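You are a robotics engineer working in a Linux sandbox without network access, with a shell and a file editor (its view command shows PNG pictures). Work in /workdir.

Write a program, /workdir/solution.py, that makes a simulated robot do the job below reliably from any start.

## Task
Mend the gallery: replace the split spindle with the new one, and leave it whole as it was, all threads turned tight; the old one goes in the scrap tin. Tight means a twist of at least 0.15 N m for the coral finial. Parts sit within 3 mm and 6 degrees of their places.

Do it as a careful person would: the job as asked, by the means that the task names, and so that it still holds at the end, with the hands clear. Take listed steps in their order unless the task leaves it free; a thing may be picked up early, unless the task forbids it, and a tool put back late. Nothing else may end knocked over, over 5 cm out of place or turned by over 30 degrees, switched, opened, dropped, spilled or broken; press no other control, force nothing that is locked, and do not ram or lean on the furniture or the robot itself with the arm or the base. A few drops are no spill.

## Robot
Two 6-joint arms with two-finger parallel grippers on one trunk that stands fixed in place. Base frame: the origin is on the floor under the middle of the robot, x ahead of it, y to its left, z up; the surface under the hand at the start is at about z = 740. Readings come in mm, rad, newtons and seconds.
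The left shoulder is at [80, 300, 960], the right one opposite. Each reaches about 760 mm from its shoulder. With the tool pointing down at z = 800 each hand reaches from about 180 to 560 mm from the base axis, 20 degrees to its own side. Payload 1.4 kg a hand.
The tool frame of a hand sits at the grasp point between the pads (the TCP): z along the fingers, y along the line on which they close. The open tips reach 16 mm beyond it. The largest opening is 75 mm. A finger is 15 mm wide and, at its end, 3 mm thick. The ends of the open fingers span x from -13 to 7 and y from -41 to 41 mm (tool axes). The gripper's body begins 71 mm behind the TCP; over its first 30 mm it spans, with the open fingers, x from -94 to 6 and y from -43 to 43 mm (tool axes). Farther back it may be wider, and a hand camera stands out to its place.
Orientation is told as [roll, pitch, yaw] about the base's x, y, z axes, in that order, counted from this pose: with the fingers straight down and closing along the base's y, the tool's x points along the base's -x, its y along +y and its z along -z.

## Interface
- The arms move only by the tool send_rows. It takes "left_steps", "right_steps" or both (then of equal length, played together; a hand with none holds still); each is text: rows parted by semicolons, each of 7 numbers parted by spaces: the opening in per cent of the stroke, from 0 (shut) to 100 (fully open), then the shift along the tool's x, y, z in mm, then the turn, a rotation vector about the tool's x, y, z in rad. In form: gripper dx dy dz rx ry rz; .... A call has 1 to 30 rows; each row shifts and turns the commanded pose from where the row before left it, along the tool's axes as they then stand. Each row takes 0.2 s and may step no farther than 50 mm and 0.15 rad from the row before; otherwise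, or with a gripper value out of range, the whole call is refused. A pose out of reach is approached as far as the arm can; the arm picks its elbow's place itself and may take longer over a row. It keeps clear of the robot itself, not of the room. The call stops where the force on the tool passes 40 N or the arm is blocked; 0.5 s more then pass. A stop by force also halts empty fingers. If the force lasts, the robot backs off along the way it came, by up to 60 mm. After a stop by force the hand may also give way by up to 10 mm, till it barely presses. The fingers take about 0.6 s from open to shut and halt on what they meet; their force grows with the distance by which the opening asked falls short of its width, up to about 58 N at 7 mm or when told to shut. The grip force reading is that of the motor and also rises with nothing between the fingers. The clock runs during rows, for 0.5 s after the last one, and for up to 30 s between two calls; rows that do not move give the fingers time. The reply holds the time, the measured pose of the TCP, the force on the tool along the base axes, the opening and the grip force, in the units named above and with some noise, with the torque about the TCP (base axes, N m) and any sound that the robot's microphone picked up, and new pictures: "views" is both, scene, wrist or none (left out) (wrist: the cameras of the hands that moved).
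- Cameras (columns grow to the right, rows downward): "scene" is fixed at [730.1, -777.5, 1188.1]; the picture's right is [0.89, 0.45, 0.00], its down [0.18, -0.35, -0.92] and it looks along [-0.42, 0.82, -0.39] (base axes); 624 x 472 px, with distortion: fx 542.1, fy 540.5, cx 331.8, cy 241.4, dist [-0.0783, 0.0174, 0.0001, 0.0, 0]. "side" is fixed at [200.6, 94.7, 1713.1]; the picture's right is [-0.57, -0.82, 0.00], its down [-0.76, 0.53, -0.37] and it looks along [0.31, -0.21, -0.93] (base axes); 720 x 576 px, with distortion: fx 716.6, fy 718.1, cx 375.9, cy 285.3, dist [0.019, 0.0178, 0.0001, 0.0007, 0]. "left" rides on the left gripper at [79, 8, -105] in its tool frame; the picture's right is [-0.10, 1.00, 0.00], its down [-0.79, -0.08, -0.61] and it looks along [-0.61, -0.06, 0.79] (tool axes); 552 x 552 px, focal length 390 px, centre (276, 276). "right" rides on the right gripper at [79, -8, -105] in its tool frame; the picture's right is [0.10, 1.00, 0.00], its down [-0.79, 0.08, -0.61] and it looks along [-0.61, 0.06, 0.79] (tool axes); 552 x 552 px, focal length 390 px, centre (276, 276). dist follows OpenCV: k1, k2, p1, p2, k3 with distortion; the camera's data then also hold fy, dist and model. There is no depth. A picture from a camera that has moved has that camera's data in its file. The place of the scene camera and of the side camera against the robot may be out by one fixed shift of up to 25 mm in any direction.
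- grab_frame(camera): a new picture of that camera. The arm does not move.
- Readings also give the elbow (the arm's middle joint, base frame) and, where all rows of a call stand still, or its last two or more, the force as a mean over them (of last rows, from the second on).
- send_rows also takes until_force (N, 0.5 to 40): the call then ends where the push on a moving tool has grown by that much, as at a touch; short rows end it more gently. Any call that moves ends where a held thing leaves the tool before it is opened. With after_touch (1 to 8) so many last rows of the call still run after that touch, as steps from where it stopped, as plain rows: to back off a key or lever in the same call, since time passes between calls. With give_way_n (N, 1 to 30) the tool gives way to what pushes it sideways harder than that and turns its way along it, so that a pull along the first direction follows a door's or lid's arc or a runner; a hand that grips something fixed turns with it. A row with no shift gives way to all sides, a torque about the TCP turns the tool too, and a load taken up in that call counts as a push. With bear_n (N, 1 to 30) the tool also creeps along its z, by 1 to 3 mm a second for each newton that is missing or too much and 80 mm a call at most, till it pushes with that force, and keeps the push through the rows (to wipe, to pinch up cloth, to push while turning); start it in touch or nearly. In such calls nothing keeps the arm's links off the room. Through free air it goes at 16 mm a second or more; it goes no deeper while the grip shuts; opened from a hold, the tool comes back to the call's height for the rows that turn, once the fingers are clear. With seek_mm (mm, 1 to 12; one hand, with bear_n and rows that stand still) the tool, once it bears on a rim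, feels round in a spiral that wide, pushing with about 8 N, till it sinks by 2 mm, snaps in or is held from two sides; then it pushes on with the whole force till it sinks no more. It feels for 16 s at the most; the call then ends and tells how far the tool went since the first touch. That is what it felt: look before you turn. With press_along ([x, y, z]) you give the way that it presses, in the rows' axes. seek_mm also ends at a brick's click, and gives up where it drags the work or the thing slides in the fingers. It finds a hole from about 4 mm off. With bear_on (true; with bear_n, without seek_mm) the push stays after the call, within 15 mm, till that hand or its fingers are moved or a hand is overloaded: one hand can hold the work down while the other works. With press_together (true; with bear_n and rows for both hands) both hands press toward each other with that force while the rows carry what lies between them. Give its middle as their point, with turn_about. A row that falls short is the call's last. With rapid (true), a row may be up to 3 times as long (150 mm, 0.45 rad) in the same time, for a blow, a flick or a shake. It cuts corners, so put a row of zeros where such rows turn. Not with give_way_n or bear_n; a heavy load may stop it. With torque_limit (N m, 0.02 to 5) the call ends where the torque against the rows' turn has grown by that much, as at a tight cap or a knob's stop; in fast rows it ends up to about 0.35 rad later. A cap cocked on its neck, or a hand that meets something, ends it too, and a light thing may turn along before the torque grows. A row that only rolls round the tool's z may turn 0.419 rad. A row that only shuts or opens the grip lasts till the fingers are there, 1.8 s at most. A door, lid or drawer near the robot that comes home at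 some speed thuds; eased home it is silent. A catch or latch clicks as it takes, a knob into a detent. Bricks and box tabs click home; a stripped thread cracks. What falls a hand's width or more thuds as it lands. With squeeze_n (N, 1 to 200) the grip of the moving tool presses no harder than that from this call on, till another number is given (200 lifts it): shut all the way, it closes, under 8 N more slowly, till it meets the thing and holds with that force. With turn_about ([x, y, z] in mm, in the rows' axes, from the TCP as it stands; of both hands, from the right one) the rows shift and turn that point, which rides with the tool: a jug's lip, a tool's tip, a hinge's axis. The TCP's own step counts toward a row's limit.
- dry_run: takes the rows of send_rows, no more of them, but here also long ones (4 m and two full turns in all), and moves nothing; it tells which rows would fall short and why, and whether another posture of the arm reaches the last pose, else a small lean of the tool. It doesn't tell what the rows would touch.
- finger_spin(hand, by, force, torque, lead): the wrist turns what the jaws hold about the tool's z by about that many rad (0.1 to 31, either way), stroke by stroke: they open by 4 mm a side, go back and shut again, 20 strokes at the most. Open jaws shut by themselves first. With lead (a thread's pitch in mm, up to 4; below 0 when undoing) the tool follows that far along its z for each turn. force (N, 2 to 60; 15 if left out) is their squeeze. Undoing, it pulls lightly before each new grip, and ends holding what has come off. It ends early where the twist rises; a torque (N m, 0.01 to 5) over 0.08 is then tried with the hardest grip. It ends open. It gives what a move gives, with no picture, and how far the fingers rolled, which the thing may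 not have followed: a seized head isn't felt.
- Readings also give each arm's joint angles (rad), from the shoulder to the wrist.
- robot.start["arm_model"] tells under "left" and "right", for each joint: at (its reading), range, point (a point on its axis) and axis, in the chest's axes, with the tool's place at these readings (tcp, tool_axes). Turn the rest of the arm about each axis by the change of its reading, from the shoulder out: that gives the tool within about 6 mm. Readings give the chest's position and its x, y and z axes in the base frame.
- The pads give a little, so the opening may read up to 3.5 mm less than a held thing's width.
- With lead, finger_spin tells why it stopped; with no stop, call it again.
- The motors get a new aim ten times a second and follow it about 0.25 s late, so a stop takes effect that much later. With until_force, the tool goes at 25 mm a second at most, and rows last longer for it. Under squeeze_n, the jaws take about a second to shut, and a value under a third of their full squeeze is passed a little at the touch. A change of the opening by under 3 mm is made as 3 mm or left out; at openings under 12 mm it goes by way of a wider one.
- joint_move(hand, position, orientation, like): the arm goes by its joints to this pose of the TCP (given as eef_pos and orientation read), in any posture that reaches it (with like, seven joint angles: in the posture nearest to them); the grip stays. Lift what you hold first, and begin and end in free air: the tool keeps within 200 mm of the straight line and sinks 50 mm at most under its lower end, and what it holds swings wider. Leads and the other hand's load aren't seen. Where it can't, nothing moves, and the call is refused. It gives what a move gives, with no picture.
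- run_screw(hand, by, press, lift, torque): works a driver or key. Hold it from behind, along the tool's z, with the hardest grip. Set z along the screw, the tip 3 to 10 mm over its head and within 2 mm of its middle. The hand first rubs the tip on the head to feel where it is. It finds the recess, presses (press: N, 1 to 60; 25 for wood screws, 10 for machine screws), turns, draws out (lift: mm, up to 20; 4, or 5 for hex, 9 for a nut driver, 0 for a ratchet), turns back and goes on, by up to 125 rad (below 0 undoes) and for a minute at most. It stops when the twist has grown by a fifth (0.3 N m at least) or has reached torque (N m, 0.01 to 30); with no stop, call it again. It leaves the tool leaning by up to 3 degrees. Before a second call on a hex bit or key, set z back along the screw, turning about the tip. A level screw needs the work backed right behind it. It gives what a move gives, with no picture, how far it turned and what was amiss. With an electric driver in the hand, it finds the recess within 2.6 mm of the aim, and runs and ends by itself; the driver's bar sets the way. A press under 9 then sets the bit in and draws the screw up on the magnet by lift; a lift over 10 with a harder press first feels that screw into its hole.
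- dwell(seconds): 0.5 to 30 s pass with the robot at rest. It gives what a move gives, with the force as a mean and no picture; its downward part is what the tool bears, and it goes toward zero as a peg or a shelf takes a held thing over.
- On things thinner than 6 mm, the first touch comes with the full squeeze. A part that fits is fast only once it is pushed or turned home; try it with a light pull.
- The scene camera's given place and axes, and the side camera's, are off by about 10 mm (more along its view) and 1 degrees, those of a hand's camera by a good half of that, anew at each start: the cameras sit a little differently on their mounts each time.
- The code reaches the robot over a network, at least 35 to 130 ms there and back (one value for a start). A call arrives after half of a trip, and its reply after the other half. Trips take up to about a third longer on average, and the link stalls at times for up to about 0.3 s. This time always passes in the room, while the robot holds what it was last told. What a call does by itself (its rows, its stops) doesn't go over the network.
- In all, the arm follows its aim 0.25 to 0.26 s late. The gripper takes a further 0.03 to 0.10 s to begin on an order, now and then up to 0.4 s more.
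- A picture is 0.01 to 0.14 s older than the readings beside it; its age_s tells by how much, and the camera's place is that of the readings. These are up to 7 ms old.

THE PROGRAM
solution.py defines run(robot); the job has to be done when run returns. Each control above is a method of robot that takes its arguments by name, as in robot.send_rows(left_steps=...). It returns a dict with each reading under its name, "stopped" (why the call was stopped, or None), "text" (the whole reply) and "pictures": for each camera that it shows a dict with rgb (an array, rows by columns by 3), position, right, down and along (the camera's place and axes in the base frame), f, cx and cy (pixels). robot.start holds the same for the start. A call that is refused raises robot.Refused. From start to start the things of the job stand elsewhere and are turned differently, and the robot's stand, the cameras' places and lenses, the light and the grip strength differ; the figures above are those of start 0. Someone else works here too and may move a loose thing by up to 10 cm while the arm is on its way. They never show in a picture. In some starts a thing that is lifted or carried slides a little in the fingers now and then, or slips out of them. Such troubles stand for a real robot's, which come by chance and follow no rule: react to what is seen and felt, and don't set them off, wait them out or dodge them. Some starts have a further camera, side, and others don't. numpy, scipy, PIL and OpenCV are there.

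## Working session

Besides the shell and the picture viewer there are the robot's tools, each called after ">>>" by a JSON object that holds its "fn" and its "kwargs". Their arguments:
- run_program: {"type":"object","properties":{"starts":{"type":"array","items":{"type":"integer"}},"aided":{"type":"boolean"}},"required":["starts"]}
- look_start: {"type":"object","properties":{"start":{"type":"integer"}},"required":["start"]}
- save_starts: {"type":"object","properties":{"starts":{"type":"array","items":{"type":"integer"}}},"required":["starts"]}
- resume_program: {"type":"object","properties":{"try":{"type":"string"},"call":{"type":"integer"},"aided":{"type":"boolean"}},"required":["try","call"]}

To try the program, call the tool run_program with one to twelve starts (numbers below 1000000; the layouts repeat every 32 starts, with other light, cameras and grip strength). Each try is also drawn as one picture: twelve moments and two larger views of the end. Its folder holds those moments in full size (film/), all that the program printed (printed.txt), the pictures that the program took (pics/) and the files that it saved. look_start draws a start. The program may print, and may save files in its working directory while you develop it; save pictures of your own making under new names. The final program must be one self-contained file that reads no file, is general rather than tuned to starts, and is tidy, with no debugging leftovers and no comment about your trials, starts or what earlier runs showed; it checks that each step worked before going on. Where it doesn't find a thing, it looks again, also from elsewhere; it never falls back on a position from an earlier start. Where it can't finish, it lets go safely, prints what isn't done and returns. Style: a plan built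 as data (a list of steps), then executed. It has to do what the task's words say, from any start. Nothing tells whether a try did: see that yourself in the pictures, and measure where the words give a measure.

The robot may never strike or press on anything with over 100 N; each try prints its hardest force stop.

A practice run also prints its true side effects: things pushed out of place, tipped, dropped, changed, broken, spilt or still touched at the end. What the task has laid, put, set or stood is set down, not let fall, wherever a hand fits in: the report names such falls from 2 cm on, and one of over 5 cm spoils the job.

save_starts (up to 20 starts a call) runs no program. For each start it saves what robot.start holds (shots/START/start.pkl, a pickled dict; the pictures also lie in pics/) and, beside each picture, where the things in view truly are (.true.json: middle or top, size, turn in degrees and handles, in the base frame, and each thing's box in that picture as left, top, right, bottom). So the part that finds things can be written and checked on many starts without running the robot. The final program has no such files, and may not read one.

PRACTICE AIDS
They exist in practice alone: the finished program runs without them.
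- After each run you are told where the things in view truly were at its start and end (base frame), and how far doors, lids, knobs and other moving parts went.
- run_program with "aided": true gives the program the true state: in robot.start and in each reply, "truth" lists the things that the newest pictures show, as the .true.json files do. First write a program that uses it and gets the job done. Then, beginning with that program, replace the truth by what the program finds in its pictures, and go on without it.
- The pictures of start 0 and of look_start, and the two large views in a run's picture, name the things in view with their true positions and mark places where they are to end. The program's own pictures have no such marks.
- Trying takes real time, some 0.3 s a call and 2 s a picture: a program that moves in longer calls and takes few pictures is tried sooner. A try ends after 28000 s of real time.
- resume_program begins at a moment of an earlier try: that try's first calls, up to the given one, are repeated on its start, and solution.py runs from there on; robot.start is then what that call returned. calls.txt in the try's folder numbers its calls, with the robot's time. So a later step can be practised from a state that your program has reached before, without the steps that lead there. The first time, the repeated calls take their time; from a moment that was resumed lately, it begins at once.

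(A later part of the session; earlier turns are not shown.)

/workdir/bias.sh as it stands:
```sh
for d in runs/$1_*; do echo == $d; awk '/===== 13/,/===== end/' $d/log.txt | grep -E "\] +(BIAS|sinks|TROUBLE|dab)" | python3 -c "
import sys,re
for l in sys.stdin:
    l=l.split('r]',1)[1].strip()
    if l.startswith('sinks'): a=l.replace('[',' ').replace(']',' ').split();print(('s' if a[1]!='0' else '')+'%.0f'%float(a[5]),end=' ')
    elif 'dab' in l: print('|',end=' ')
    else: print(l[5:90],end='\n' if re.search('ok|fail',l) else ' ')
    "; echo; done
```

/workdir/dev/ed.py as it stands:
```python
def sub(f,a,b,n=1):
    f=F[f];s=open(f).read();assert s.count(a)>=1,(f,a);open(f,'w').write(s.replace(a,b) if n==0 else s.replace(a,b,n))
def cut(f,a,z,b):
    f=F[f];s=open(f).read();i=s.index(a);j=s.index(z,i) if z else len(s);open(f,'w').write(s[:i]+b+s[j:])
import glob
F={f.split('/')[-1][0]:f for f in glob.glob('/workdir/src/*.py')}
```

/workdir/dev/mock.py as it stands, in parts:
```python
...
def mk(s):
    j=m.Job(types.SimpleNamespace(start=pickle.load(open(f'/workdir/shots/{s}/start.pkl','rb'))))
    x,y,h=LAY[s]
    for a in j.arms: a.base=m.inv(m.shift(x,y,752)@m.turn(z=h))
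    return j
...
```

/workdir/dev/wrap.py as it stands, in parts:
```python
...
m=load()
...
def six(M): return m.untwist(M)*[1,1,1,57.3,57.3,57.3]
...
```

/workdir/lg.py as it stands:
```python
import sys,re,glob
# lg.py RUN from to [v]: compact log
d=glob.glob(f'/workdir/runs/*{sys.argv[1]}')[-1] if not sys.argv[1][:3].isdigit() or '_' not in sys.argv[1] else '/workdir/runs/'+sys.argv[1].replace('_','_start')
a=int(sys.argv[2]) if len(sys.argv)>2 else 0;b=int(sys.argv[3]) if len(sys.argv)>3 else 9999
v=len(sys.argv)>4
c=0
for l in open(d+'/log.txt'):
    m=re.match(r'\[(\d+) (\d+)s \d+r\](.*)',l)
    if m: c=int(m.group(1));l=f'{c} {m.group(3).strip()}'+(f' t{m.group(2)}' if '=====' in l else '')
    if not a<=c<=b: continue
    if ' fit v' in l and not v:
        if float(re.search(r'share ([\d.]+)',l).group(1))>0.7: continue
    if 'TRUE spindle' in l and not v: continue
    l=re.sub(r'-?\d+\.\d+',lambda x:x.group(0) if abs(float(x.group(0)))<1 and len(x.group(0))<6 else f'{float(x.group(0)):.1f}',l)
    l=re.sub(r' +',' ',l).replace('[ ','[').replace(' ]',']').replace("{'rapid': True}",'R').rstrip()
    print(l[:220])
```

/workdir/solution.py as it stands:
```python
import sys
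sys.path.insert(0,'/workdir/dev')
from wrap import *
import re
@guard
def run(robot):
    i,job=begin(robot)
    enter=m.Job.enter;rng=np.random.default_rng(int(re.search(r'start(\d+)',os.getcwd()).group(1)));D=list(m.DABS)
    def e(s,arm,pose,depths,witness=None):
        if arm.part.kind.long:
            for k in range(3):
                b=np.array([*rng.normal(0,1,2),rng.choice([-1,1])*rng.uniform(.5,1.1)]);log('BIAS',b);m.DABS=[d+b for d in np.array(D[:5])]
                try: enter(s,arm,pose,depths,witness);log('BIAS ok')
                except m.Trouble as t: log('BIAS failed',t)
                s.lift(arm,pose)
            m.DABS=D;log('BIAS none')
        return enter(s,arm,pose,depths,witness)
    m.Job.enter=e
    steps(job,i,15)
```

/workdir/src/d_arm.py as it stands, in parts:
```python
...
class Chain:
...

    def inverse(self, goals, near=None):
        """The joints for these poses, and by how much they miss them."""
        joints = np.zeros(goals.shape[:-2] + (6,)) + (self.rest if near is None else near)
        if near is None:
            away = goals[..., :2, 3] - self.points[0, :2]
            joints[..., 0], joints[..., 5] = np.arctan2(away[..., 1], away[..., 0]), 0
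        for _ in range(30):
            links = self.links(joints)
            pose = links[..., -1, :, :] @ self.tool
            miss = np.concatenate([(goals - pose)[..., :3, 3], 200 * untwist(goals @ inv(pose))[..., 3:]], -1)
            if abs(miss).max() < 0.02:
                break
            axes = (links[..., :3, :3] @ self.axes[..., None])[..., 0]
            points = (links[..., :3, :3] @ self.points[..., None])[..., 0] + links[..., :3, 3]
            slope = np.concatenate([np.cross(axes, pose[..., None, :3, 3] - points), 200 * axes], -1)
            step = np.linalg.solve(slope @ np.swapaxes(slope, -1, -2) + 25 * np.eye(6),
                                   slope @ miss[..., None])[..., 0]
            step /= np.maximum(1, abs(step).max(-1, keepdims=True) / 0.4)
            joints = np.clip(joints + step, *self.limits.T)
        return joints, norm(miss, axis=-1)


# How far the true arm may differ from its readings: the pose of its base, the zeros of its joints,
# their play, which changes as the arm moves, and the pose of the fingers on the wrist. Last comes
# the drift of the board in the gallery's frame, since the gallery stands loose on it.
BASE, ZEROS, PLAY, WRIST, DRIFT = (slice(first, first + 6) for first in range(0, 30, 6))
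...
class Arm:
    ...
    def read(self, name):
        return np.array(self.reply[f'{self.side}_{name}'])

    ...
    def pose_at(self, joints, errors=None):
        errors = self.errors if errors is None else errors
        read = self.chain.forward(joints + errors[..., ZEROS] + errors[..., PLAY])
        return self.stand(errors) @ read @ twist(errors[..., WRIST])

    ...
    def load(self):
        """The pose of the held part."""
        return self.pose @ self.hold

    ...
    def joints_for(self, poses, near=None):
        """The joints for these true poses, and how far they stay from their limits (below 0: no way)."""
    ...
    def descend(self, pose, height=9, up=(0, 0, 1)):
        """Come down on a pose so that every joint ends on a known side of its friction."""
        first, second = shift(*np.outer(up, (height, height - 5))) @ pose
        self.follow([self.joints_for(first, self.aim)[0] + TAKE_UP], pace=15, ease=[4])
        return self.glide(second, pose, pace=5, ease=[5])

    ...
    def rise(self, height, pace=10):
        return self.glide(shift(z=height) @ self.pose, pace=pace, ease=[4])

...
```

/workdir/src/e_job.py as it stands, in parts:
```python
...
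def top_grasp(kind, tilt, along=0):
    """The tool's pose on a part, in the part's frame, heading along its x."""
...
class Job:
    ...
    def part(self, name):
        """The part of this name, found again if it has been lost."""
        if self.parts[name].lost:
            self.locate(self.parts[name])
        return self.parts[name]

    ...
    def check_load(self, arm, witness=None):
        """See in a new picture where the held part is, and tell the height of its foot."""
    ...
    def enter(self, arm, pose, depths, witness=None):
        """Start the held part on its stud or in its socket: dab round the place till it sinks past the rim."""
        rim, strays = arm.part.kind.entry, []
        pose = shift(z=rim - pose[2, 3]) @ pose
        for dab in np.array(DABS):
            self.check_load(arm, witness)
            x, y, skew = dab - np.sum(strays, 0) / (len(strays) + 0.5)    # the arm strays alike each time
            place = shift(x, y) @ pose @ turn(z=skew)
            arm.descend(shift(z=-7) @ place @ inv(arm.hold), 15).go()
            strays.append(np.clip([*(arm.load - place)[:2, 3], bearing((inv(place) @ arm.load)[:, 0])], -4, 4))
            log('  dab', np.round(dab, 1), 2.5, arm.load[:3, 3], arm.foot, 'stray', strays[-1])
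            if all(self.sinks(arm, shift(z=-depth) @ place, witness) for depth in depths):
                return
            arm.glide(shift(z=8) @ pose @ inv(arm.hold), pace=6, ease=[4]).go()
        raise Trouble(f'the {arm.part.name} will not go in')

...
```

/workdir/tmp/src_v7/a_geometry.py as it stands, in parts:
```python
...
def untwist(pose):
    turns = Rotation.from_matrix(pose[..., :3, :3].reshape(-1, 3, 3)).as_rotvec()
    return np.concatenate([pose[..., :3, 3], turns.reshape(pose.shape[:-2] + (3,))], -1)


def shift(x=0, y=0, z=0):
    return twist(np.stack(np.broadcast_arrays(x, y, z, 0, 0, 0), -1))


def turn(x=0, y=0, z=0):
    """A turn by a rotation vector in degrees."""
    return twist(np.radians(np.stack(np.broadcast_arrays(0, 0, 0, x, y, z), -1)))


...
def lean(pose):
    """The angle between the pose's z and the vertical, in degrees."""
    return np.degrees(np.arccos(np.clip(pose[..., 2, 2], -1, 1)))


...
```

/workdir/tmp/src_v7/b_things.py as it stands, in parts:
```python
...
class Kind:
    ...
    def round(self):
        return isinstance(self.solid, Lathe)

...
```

>>> {"fn": "run_program", "kwargs": {"starts": [356,374,377,336], "aided": true}}

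```text
start 356: the program ran to its end; ended at 1009 s after 484 calls; force stops 0; side effects: none; picture: runs/029_start356/film.png
truly, at the start (base frame, mm): spindle middle [373.0, 204.0, 822.0], turned -45.0 degrees; spindle middle [610.0, -62.0, 796.0], turned -45.0 degrees; spindle middle [437.0, 140.0, 822.0], turned -45.0 degrees; spindle middle [469.0, 108.0, 822.0], turned -45.0 degrees; spindle middle [501.0, 76.0, 822.0], turned -45.0 degrees; gallery rail middle [437.0, 140.0, 859.0], turned -45.0 degrees; oak capping strip middle [437.0, 140.0, 870.0], turned -45.0 degrees; brass collar middle [338.0, 239.0, 878.0], turned -45.0 degrees; brass collar middle [536.0, 41.0, 878.0], turned -45.0 degrees; coral finial middle [338.0, 239.0, 899.0], turned -45.0 degrees; coral finial middle [536.0, 41.0, 899.0], turned -45.0 degrees; split spindle middle [405.0, 172.0, 822.0], turned -45.0 degrees; scrap tray top [239.0, 366.0, 756.0], turned -45.0 degrees; gallery leaflet middle [582.0, 327.0, 873.0], turned -44.0 degrees; scrap tin middle [239.0, 366.0, 764.0], turned -45.0 degrees; dresser gallery middle [412.0, 115.0, 822.0], turned -45.0 degrees
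truly, at the end (base frame, mm): spindle middle [391.0, 202.0, 822.0], turned -48.0 degrees; spindle middle [421.0, 168.0, 822.0], turned -34.0 degrees; spindle middle [450.0, 135.0, 822.0], turned -48.0 degrees; spindle middle [480.0, 101.0, 822.0], turned -39.0 degrees; spindle middle [509.0, 67.0, 822.0], turned -34.0 degrees; gallery rail middle [449.0, 134.0, 871.0], turned -49.0 degrees; oak capping strip middle [547.0, 131.0, 763.0], turned -44.0 degrees; brass collar middle [301.0, 187.0, 795.0], turned -139.0 degrees; brass collar middle [479.0, -17.0, 795.0], turned -3.0 degrees; coral finial middle [337.0, 150.0, 809.0], turned -155.0 degrees; coral finial middle [466.0, -105.0, 769.0], turned -120.0 degrees; split spindle middle [237.0, 360.0, 763.0], turned -106.0 degrees; scrap tray top [239.0, 366.0, 756.0], turned -45.0 degrees; scrap tin middle [239.0, 366.0, 764.0], turned -45.0 degrees; paint-spattered t-shirt middle [362.0, 593.0, 780.0], its own corners (two of the hem, then the upper outer ends) [[272.0, 516.0, 742.0], [356.0, 615.0, 741.0], [364.0, 446.0, 741.0], [261.0, 590.0, 741.0]], the middle of its top edge [474.0, 669.0, 746.0], 13% lying open; gallery leaflet middle [582.0, 327.0, 873.0], turned -44.0 degrees
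put on cap: the cap is stuck
put on cap: the hand cannot put the cap there
put on cap: the cap is stuck
put on cap: the cap is stuck
put on cap: the cap is stuck
GAVE UP at 14
put away: the cap is stuck
put away: the cap is stuck
put away: the cap is stuck
put away: the cap is stuck
put away: the cap is stuck

start 374: the program ran to its end; ended at 796 s after 386 calls; force stops 0; side effects: none; picture: runs/029_start374/film.png
truly, at the start (base frame, mm): spindle middle [508.0, -70.0, 822.0], turned -90.0 degrees; spindle middle [488.0, -425.0, 796.0], turned -90.0 degrees; spindle middle [508.0, -160.0, 822.0], turned -90.0 degrees; spindle middle [508.0, -205.0, 822.0], turned -90.0 degrees; spindle middle [508.0, -250.0, 822.0], turned -90.0 degrees; gallery rail middle [508.0, -160.0, 859.0], turned -90.0 degrees; oak capping strip middle [508.0, -160.0, 870.0], turned -90.0 degrees; brass collar middle [508.0, -20.0, 878.0], turned -90.0 degrees; brass collar middle [508.0, -300.0, 878.0], turned -90.0 degrees; coral finial middle [508.0, -20.0, 899.0], turned -90.0 degrees; coral finial middle [508.0, -300.0, 899.0], turned -90.0 degrees; split spindle middle [508.0, -115.0, 822.0], turned -90.0 degrees; scrap tray top [528.0, 140.0, 756.0], turned -90.0 degrees; repair work board middle [443.0, -160.0, 753.0], turned -90.0 degrees; dresser gallery middle [473.0, -160.0, 822.0], turned -90.0 degrees; scrap tin middle [528.0, 140.0, 764.0], turned -90.0 degrees
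truly, at the end (base frame, mm): spindle middle [507.0, -67.0, 822.0], turned -89.0 degrees; spindle middle [508.0, -112.0, 822.0], turned -58.0 degrees; spindle middle [509.0, -157.0, 822.0], turned -89.0 degrees; spindle middle [510.0, -202.0, 822.0], turned -89.0 degrees; spindle middle [511.0, -247.0, 822.0], turned -89.0 degrees; gallery rail middle [509.0, -158.0, 859.0], turned -89.0 degrees; oak capping strip middle [509.0, -158.0, 870.0], turned -89.0 degrees; brass collar middle [353.0, 37.0, 755.0], turned -75.0 degrees; brass collar middle [376.0, -427.0, 755.0], turned -98.0 degrees; coral finial middle [431.0, 81.0, 769.0], turned -40.0 degrees; coral finial middle [443.0, -400.0, 769.0], turned -157.0 degrees; split spindle middle [522.0, 140.0, 764.0], turned 1.0 degrees; scrap tray top [528.0, 140.0, 756.0], turned -90.0 degrees; dresser gallery middle [475.0, -158.0, 822.0], turned -89.0 degrees; repair work board middle [443.0, -160.0, 753.0], turned -90.0 degrees; gallery leaflet middle [759.0, -143.0, 873.0], turned -81.0 degrees

start 377: the program ran to its end; ended at 732 s after 388 calls; force stops 0; side effects: none; picture: runs/029_start377/film.png
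truly, at the start (base frame, mm): spindle middle [458.0, -70.0, 822.0], turned -90.0 degrees; spindle middle [438.0, -425.0, 796.0], turned -90.0 degrees; spindle middle [458.0, -160.0, 822.0], turned -90.0 degrees; spindle middle [458.0, -205.0, 822.0], turned -90.0 degrees; spindle middle [458.0, -250.0, 822.0], turned -90.0 degrees; gallery rail middle [458.0, -160.0, 859.0], turned -90.0 degrees; oak capping strip middle [458.0, -160.0, 870.0], turned -90.0 degrees; brass collar middle [458.0, -20.0, 878.0], turned -90.0 degrees; brass collar middle [458.0, -300.0, 878.0], turned -90.0 degrees; coral finial middle [458.0, -20.0, 899.0], turned -90.0 degrees; coral finial middle [458.0, -300.0, 899.0], turned -90.0 degrees; split spindle middle [458.0, -115.0, 822.0], turned -90.0 degrees; scrap tray top [478.0, 140.0, 756.0], turned -90.0 degrees; dresser gallery middle [423.0, -160.0, 822.0], turned -90.0 degrees; repair work board middle [393.0, -160.0, 753.0], turned -90.0 degrees; scrap tin middle [478.0, 140.0, 764.0], turned -90.0 degrees
truly, at the end (base frame, mm): spindle middle [457.0, -69.0, 822.0], turned -90.0 degrees; spindle middle [458.0, -114.0, 822.0], turned -44.0 degrees; spindle middle [458.0, -159.0, 822.0], turned -90.0 degrees; spindle middle [458.0, -204.0, 822.0], turned -90.0 degrees; spindle middle [458.0, -249.0, 822.0], turned -90.0 degrees; gallery rail middle [457.0, -160.0, 859.0], turned -90.0 degrees; oak capping strip middle [457.0, -159.0, 870.0], turned -90.0 degrees; brass collar middle [304.0, 34.0, 755.0], turned -59.0 degrees; brass collar middle [317.0, -425.0, 755.0], turned -118.0 degrees; coral finial middle [384.0, 79.0, 769.0], turned -143.0 degrees; coral finial middle [387.0, -400.0, 769.0], turned 179.0 degrees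; split spindle middle [482.0, 152.0, 764.0], turned -44.0 degrees; scrap tray top [478.0, 140.0, 756.0], turned -90.0 degrees; dresser gallery middle [423.0, -159.0, 822.0], turned -90.0 degrees; repair work board middle [393.0, -160.0, 753.0], turned -90.0 degrees; gallery leaflet middle [704.0, -169.0, 873.0], turned -85.0 degrees

start 336: the program ran to its end; ended at 728 s after 369 calls; force stops 0; side effects: none; picture: runs/029_start336/film.png
truly, at the start (base frame, mm): spindle middle [408.0, 30.0, 822.0], turned -90.0 degrees; spindle middle [388.0, -325.0, 796.0], turned -90.0 degrees; spindle middle [408.0, -60.0, 822.0], turned -90.0 degrees; spindle middle [408.0, -105.0, 822.0], turned -90.0 degrees; spindle middle [408.0, -150.0, 822.0], turned -90.0 degrees; gallery rail middle [408.0, -60.0, 859.0], turned -90.0 degrees; oak capping strip middle [408.0, -60.0, 870.0], turned -90.0 degrees; brass collar middle [408.0, 80.0, 878.0], turned -90.0 degrees; brass collar middle [408.0, -200.0, 878.0], turned -90.0 degrees; coral finial middle [408.0, 80.0, 899.0], turned -90.0 degrees; coral finial middle [408.0, -200.0, 899.0], turned -90.0 degrees; split spindle middle [408.0, -15.0, 822.0], turned -90.0 degrees; scrap tray top [428.0, 240.0, 756.0], turned -90.0 degrees; scrap tin middle [428.0, 240.0, 764.0], turned -90.0 degrees; dresser gallery middle [373.0, -60.0, 822.0], turned -90.0 degrees; repair work board middle [343.0, -60.0, 753.0], turned -90.0 degrees
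truly, at the end (base frame, mm): spindle middle [409.0, 29.0, 822.0], turned -90.0 degrees; spindle middle [409.0, -15.0, 822.0], turned -57.0 degrees; spindle middle [409.0, -61.0, 822.0], turned -90.0 degrees; spindle middle [409.0, -106.0, 822.0], turned -90.0 degrees; spindle middle [409.0, -150.0, 822.0], turned -90.0 degrees; gallery rail middle [409.0, -61.0, 859.0], turned -90.0 degrees; oak capping strip middle [409.0, -61.0, 870.0], turned -90.0 degrees; brass collar middle [332.0, 76.0, 795.0], turned 165.0 degrees; brass collar middle [347.0, -302.0, 755.0], turned -122.0 degrees; coral finial middle [338.0, 180.0, 769.0], turned -45.0 degrees; coral finial middle [331.0, -144.0, 809.0], turned -154.0 degrees; split spindle middle [426.0, 236.0, 764.0], turned -15.0 degrees; scrap tray top [428.0, 240.0, 756.0], turned -90.0 degrees; dresser gallery middle [374.0, -60.0, 822.0], turned -90.0 degrees; repair work board middle [343.0, -60.0, 753.0], turned -90.0 degrees; gallery leaflet middle [663.0, -79.0, 873.0], turned -91.0 degrees
```

```bash
cd /workdir; ./bias.sh 029
```

```text
== runs/029_start336
[-0.19 -1.02 -0.53] | 139 s132 127 ok
[-0.86 -0.17  0.88] | 136 s133 128 ok
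[ 0.5  -0.3  -0.54] | 139 s133 126 ok
none | 136 s132 127 [-0.37 -0.25 -0.88] | 133 s133 | 139 s135 | 139 s131 127 ok
[-0.26  1.01  0.7 ] | 140 s133 127 ok
[-0.89 -0.19 -0.91] | 140 s140 | 137 s135 | 139 s131 127 ok
none | 132 127 
== runs/029_start356
[-0.29  0.28  0.66] | 136 s132 | 130 127 ok
[-0.61 -0.33  0.93] | 139 s132 127 ok
[-1.76 -0.03 -1.07] | 139 s133 | 139 s133 | 139 s134 | 139 s133 | 133 s132 failed the rail will not go in
none | 134 s131 127 [ 1.62  0.16 -0.62] | 139 s131 126 ok
[-0.59  0.24 -0.58] | 139 s132 127 ok
[ 1.06 -1.08 -0.98] | 137 s134 | 139 s133 | 140 s134 | 139 s133 | 136 s132 failed the cap will not go in
LE the cap is stuck ['attempt', 'put_on', 'e', 'lift'] LE the hand cannot put the cap there ['attempt', 'put_on', 'bring', 'best_of'] LE the cap is stuck ['attempt', 'recover', 'lift'] LE the cap is stuck ['attempt', 'put_away', 'recover', 'lift'] LE the cap is stuck ['attempt', 'recover', 'lift'] LE the cap is stuck ['attempt', 'put_away', 'recover', 'lift'] LE the cap is stuck ['attempt', 'recover', 'lift'] LE the cap is stuck ['attempt', 'recover', 'lift'] LE the cap is stuck ['attempt', 'put_away', 'recover', 'lift'] LE the cap is stuck ['attempt', 'recover', 'lift'] 
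== runs/029_start374
[ 2.61 -0.38  1.07] | 140 s140 | 136 s131 129 ok
[-0.95  1.35 -1.02] | 139 s132 127 ok
[ 1.42 -1.53 -0.65] | 140 s132 127 ok
none | 137 s133 127 [ 0.2  -0.01 -0.62] | 136 131 ok
[ 0.68 -0.24  0.73] | 136 s131 126 ok
[-0.94 -1.36  0.81] | 139 s131 126 ok
none | 132 126 
== runs/029_start377
[ 0.67 -0.84 -0.63] | 139 s130 126 ok
[-0.68 -0.78 -0.66] | 139 s130 125 ok
[-1.14  1.62  0.95] | 139 s130 123 ok
none | 139 s131 123 [-0.01 -1.82  0.95] | 134 s133 | 137 s136 | 134 s129 128 ok
[ 2.08  1.59 -0.7 ] | 127 125 ok
[-1.28  0.69 -0.8 ] | 139 s131 127 ok
none | 136 s132 126 
```

```bash
cd /workdir; n=$(grep "BIAS failed the cap" runs/029_start356/log.txt | sed -E 's/^\[([0-9]+).*/\1/'); python3 lg.py 029_356 $((n-22)) $((n+22)) | sed -E 's/ op .*//; s/ F \[([^]]*)\] \[.*/ F \1/' | grep -v witness | cut -c1-150
```

```text
407 l sinks<<genexpr> 2 pad [2.9 -1.2 147.0] err [0.1 -0.99 6.6] F 0.4 -1.4 5.
407 sinks 0 137.5 [2.5 -1.2 139.7] 141.0
408 l sinks<<genexpr> 27 pad [0.88 -1.5 141.2] err [-1.8 -1.1 0.85] F 1.7 -1. 0.5
408 sinks 4 137.5 [0.43 -1.5 133.8] 134.0
409 TRUE oak capping strip [-0. -3. 137.] tilt 3 yaw -1.0
410 load cap [0.89 -2.7 133.0 -0.64 -2.8 -1.1] lean 2.9
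411 l enter<e 6 pad [-0.19 -0.2 153.5] err [-0.27 -0.23 -2.2] F -1.4 -0.4 0.
412 TRUE oak capping strip [1. 1. 150.] tilt 0 yaw 0.0
413 load cap [0.55 0.42 145.9 0.05 -0.43 -0.07] lean 0.4
414 l enter<e 12 pad [0.44 -0.21 146.7] err [0.13 -0.96 6.2] F 1.7 -1.9 5.6
414 dab [0. -0.1 -1.3] 2.5 [0.19 -0.23 139.2] 140.0 stray [0.22 -0.94 -0.49]
415 l sinks<<genexpr> 2 pad [0.37 -0.28 146.7] err [0.06 -1.0 6.2] F 0.7 -1. 5.4
415 sinks 0 137.5 [0.12 -0.3 139.2] 140.0
416 l sinks<<genexpr> 27 pad [0.01 -0.61 140.5] err [-0.3 -1.3 -0.08] F -0.5 0.2 0.3
416 sinks 4 137.5 [-0.25 -0.66 132.9] 133.7
417 TRUE oak capping strip [-1. -1. 137.] tilt 3 yaw -1.0
418 load cap [-0.06 -0.76 132.9 -0.14 -3.0 -0.68] lean 3.0
419 l enter<e 6 pad [0.55 -1.9 153.9] err [-0.1 -1.9 -1.7] F -0.1 0.2 -1.5
420 TRUE oak capping strip [-0. -0. 150.] tilt 0 yaw 0.0
421 load cap [-0.45 -1.1 146.0 0.07 -0.2 -0.2] lean 0.2
422 l enter<e 12 pad [1.7 -1.9 143.6] err [-0.42 -0.1 3.0] F 0.5 -0.2 3.2
422 dab [1.2 -2.7 -1.] 2.5 [0.78 -2.0 136.0] 136.8 stray [-0.34 -0.1 -0.23]
423 l sinks<<genexpr> 2 pad [1.7 -1.9 143.6] err [-0.42 -0.1 3.0] F 0.3 0.2 2.
423 sinks 0 137.5 [0.78 -2.0 136.0] 136.8
424 TRUE oak capping strip [1. -3. 140.] tilt 2 yaw -1.0
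425 load cap [0.85 -2.9 135.9 -0.21 -1.6 -1.0] lean 1.7
426 l sinks<<genexpr> 27 pad [0.38 -2.5 139.4] err [-1.7 -0.65 -1.3] F 0.4 -0.7 -0.7
426 sinks 4 137.5 [-0.09 -2.5 131.7] 135.1
427 TRUE oak capping strip [-0. -3. 136.] tilt 4 yaw -1.0
428 load cap [0.81 -2.8 131.4 -0.15 -3.6 -1.3] lean 3.6
429 l enter<e 7 pad [7.3 8.9 147.2] err [-4.6 5.2 -5.2] F -8.1 5. -1.6
429 BIAS failed the cap will not go in
430 l lift<e 6 pad [11.8 14.2 146.2] err [-7.1 8.2 -10.7] F -6. 4.8 -0.8
431 l lift<e 30 pad [16.1 5.2 151.5] err [-3.0 -0.71 -5.4] F -2.9 1.7 -0.9
431 TROUBLE the cap is stuck ['attempt', 'put_on', 'e', 'lift']
433 r withdraw<recover 1 pad [40.5 -214.6 323.1] err [-0.33 -0.62 -0.48] F 0.2 -0.2 0.2
435 l recover<attempt 1 pad [18.1 3.1 152.0] err [1.2 -2.0 -0.05] F 1.5 -0.5 -1.2
436 l lift<recover 11 pad [51.7 13.5 169.1] err [7.0 -0.29 -3.8] F -1.3 0.6 -1.9
437 r travel<use 19 pad [232.8 -469.3 298.0] err [-1.8 -0.34 -0.29] F 0.7 -0.5 0.5
437 TROUBLE the hand cannot put the cap there ['attempt', 'put_on', 'bring', 'best_of']
440 l recover<attempt 2 pad [51.6 11.7 167.9] err [-0.2 -1.8 -1.3] F -3.5 1.4 -1.8
441 l lift<recover 12 pad [92.8 23.8 173.7] err [15.0 2.1 -2.7] F -3.4 1.6 -2.4
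442 l lift<recover 30 pad [92.8 25.6 173.3] err [15.0 3.9 -3.1] F 1. -0.9 -0.7
442 TROUBLE the cap is stuck ['attempt', 'recover', 'lift']
445 l recover<put_away 4 pad [93.1 23.0 172.2] err [0.33 -2.5 -1.1] F 1.6 -1. -0.7
446 l lift<recover 12 pad [95.0 24.1 141.0] err [20.5 3.5 0.73] F 2.2 -1.4 -0.1
448 l lift<recover 34 pad [92.3 23.9 131.7] err [17.9 3.3 -8.4] F 1.7 -1.9 -1.3
448 TROUBLE the cap is stuck ['attempt', 'put_away', 'recover', 'lift']
451 l recover<attempt 4 pad [99.2 24.5 132.1] err [7.9 0.69 1.6] F -1.2 -0.2 -0.7
```

```bash
cd /workdir; python3 - <<'EOF'
import glob,json,numpy as np
for r,a,b in(('029_start356',355,436),('027_start356',290,335)):
    d='runs/'+r;C=[l.split() for l in open(d+'/calls.txt')];G=[i+1 for i,c in enumerate(C) if c[3]=='grab_frame']
    P=[f for f in sorted(glob.glob(d+'/pics/*t.json'),key=lambda f:int(f.split('/')[-1].split('_')[0])) if '/000_' not in f]
    print([(g,round(float(np.degrees(np.arcsin(json.load(open(f))['along'][2]))),1)) for g,f in zip(G,P) if a<=g<=b and 'left' in f])
EOF
```

```text
[(355, -43.2), (358, -43.5), (362, -44.0), (369, -44.6), (372, -43.4), (375, -43.1), (380, -42.9), (383, -43.4), (386, -43.8), (390, -43.2), (393, -43.6), (396, -46.5), (401, -46.5), (404, -49.3), (409, -49.7), (412, -52.5), (417, -52.5), (420, -55.4), (424, -55.3), (427, -55.5)]
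[(290, -42.9), (294, -43.5), (297, -43.8), (300, -45.8), (303, -45.7), (306, -47.5), (309, -47.7), (312, -49.1), (316, -49.3), (319, -48.5), (322, -49.9), (325, -50.1), (328, -50.1), (331, -49.6), (334, -49.3)]
```

```bash
cd /workdir/dev; cat > /tmp/t.py <<'EOF'
from mock import *
j=mk(4);a=j.arms[1];q=None
for side,rng in((0,range(10,-40,-4)),(180,range(-10,50,4))):
  q=None
  for t in rng:
    P=m.shift(z=148)@m.turn(z=side)@m.top_grasp(m.CAP,t);q,mg=a.joints_for(P,q);Q=a.pose_at(q)
    if mg<.1: print(side,t,q,'%.2f'%mg,six(m.inv(P)@Q).round(1))
EOF
OMP_NUM_THREADS=1 python3 -c "exec(open('/tmp/t.py').read())" | head -8; cat > /tmp/e1.py <<'EOF'
from ed import *
cut('d','''    def inverse(self, goals, near=None):''','''

# How far the true arm''','''    def inverse(self, goals, near=None):
        """The joints for these poses, and by how much they miss them. Close by, the place goes before the turn."""
        joints = np.zeros(goals.shape[:-2] + (6,)) + (self.rest if near is None else near)
        (low, high), lever = self.limits.T, 200 if near is None else 50
        if near is None:
            away = goals[..., :2, 3] - self.points[0, :2]
            joints[..., 0], joints[..., 5] = np.arctan2(away[..., 1], away[..., 0]), 0
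        for _ in range(30):
            links = self.links(joints)
            pose = links[..., -1, :, :] @ self.tool
            miss = np.concatenate([(goals - pose)[..., :3, 3], lever * untwist(goals @ inv(pose))[..., 3:]], -1)
            if abs(miss).max() < 1e-4 * lever:
                break
            axes = (links[..., :3, :3] @ self.axes[..., None])[..., 0]
            points = (links[..., :3, :3] @ self.points[..., None])[..., 0] + links[..., :3, 3]
            slope = np.concatenate([np.cross(axes, pose[..., None, :3, 3] - points), lever * axes], -1)
            slope[np.where((slope @ miss[..., None])[..., 0] < 0, joints <= low, joints >= high)] = 0
            step = np.linalg.solve(slope @ np.swapaxes(slope, -1, -2) + 25 * np.eye(6),
                                   slope @ miss[..., None])[..., 0]
            step /= np.maximum(1, abs(step).max(-1, keepdims=True) / 0.4)
            joints = np.clip(joints + step, low, high)
        return joints, norm(miss, axis=-1)
''')
sub('e','''        rim, strays = arm.part.kind.entry, []
''','''        rim, hold, strays = arm.part.kind.entry, arm.hold, []
''')
sub('e','''            self.check_load(arm, witness)
            x, y, skew = dab''','''            self.check_load(arm, witness)
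            if arm.part.kind.long and strays and lean(inv(hold) @ arm.hold) > 2:
                arm.descend(shift(8, 0, -5) @ pose @ inv(hold), 22).go()    # the studs' tips press it level again
                arm.rise(10).go()
                self.check_load(arm, witness)
            x, y, skew = dab''')
EOF
PYTHONPATH=. python3 /tmp/e1.py; OMP_NUM_THREADS=1 python3 -c "exec(open('/tmp/t.py').read())"
```

```text
0 -6 [ 0.45  0.87  0.87  1.5   1.61 -0.33] 0.04 [ 0. -0.  0. -0. -0.  0.]
0 -10 [ 0.46  0.99  0.67  1.54  1.63 -0.32] -1.00 [-26.    8.6   1.7  -2.   -6.1  -0.4]
0 -14 [ 0.47  1.18  0.44  1.54  1.65 -0.31] -1.00 [-63.4  18.   29.3  -3.8 -11.8  -0.9]
0 -18 [ 0.47  1.23  0.44  1.54  1.67 -0.3 ] -1.00 [-67.   16.1  45.4  -4.  -12.9  -1.3]
0 -22 [ 0.48  1.34  0.44  1.54  1.68 -0.29] -1.00 [-74.5  11.2  90.1  -3.1 -10.6  -1.2]
0 -26 [ 0.48  1.43  0.44  1.54  1.7  -0.27] -1.00 [-83.    6.1 125.3  -2.6  -9.4  -1.2]
0 -30 [ 0.49  1.51  0.44  1.54  1.72 -0.26] -1.00 [-93.1   0.8 156.4  -2.3  -8.6  -1.2]
0 -34 [ 0.49  1.58  0.44  1.54  1.73 -0.24] -1.00 [-104.9   -4.2  180.8   -2.1   -8.5   -1.3]
0 -6 [ 0.45  0.87  0.87  1.5   1.61 -0.33] 0.04 [ 0. -0.  0. -0. -0.  0.]
0 -10 [ 0.46  0.9   0.83  1.54  1.63 -0.33] -1.00 [ 0.8 -0.3  0.5 -0.9 -2.4  0.1]
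0 -14 [ 0.47  0.89  0.85  1.54  1.65 -0.32] -1.00 [ 4.1 -1.4  2.1 -2.  -5.3  0.2]
0 -18 [ 0.48  0.9   0.85  1.54  1.67 -0.31] -1.00 [ 3.8 -1.5  4.8 -3.  -8.5  0.2]
0 -22 [ 0.48  0.91  0.85  1.54  1.69 -0.31] -1.00 [  3.5  -1.4   5.7  -4.2 -12.    0.3]
0 -26 [ 0.49  0.91  0.85  1.54  1.71 -0.31] -1.00 [  3.   -1.4   6.5  -5.5 -15.4   0.4]
0 -30 [ 0.5   0.91  0.85  1.54  1.73 -0.31] -1.00 [  2.4  -1.3   7.2  -6.8 -18.9   0.4]
0 -34 [ 0.52  0.92  0.83  1.54  1.77 -0.32] -1.00 [  1.2  -0.5   3.6  -9.4 -22.7   1.1]
0 -38 [ 0.53  0.92  0.84  1.54  1.8  -0.32] -1.00 [  1.1  -0.5   4.2 -11.  -25.9   1.2]
180 -10 [0.09 0.37 1.73 0.99 1.29 2.06] -1.00 [-26.  -31.8  -4.6  -9.7   4.8  21.7]
180 -6 [0.19 0.45 1.61 1.08 1.3  2.06] -1.00 [ -1.7  -2.6  -0.2 -11.7   5.9  27.4]
180 -2 [0.21 0.49 1.54 1.16 1.34 2.06] -1.00 [ -1.7  -2.6  -0.1 -11.    6.5  28.4]
180 2 [0.22 0.53 1.46 1.23 1.38 2.06] -1.00 [ -1.7  -2.7   0.1 -10.4   7.2  29.5]
180 6 [0.24 0.57 1.38 1.3  1.41 2.06] -1.00 [-1.6 -2.7  0.2 -9.7  7.8 30.6]
180 10 [0.25 0.62 1.3  1.38 1.45 2.06] -1.00 [-1.6 -2.7  0.3 -9.   8.5 31.7]
180 14 [0.27 0.67 1.22 1.46 1.48 2.06] -1.00 [-1.5 -2.8  0.4 -8.2  9.1 32.8]
180 18 [0.28 0.72 1.13 1.54 1.51 2.06] -1.00 [-1.5 -2.8  0.5 -7.2  9.8 34. ]
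180 22 [0.29 0.72 1.12 1.54 1.55 2.06] -1.00 [-1.6 -2.8  0.9 -4.2 12.4 35. ]
180 26 [0.31 0.72 1.12 1.54 1.58 2.06] -1.00 [-1.6 -2.8  1.4 -1.1 14.8 35.8]
180 30 [0.32 0.72 1.12 1.54 1.62 2.06] -1.00 [-1.5 -2.8  1.8  2.1 17.2 36.5]
180 34 [0.34 0.72 1.11 1.54 1.66 2.06] -1.00 [-1.4 -2.9  2.2  5.4 19.6 36.9]
180 38 [0.35 0.72 1.11 1.54 1.7  2.06] -1.00 [-1.2 -2.9  2.7  8.8 21.9 37.2]
180 42 [0.37 0.72 1.11 1.54 1.74 2.06] -1.00 [-1.  -3.   3.  12.3 24.  37.3]
180 46 [0.39 0.73 1.11 1.54 1.78 2.06] -1.00 [-0.8 -3.   3.4 15.8 26.1 37.3]
```

```bash
cd /workdir; ls; wc -l src/*.py; cat build.py
```

```text
bias.sh
build.py
dabs.py
dev
ev.sh
lg.py
lst.py
lv.py
mont.py
ov.py
ovm.py
pics
pm.py
rec.py
runs
shots
solution.py
src
start0
tmp
   225 src/a_geometry.py
   154 src/b_things.py
   203 src/c_vision.py
   508 src/d_arm.py
   870 src/e_job.py
  1960 total
"""concatenate src/*.py into solution.py without the log lines"""
import glob,re,ast
t='\n\n\n'.join(open(f).read().strip('\n') for f in sorted(glob.glob('/workdir/src/*.py')))+'\n'
t=''.join(l for l in t.splitlines(True) if not re.match(r'\s*log\(',l))
ast.parse(t);assert not re.search(r'(?<![\w.])log\(\'',t)
open('/workdir/solution.py','w').write(t)
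L=t.split('\n');print(len(L),'lines; over 120:',[i+1 for i,l in enumerate(L) if len(l)>120])
```

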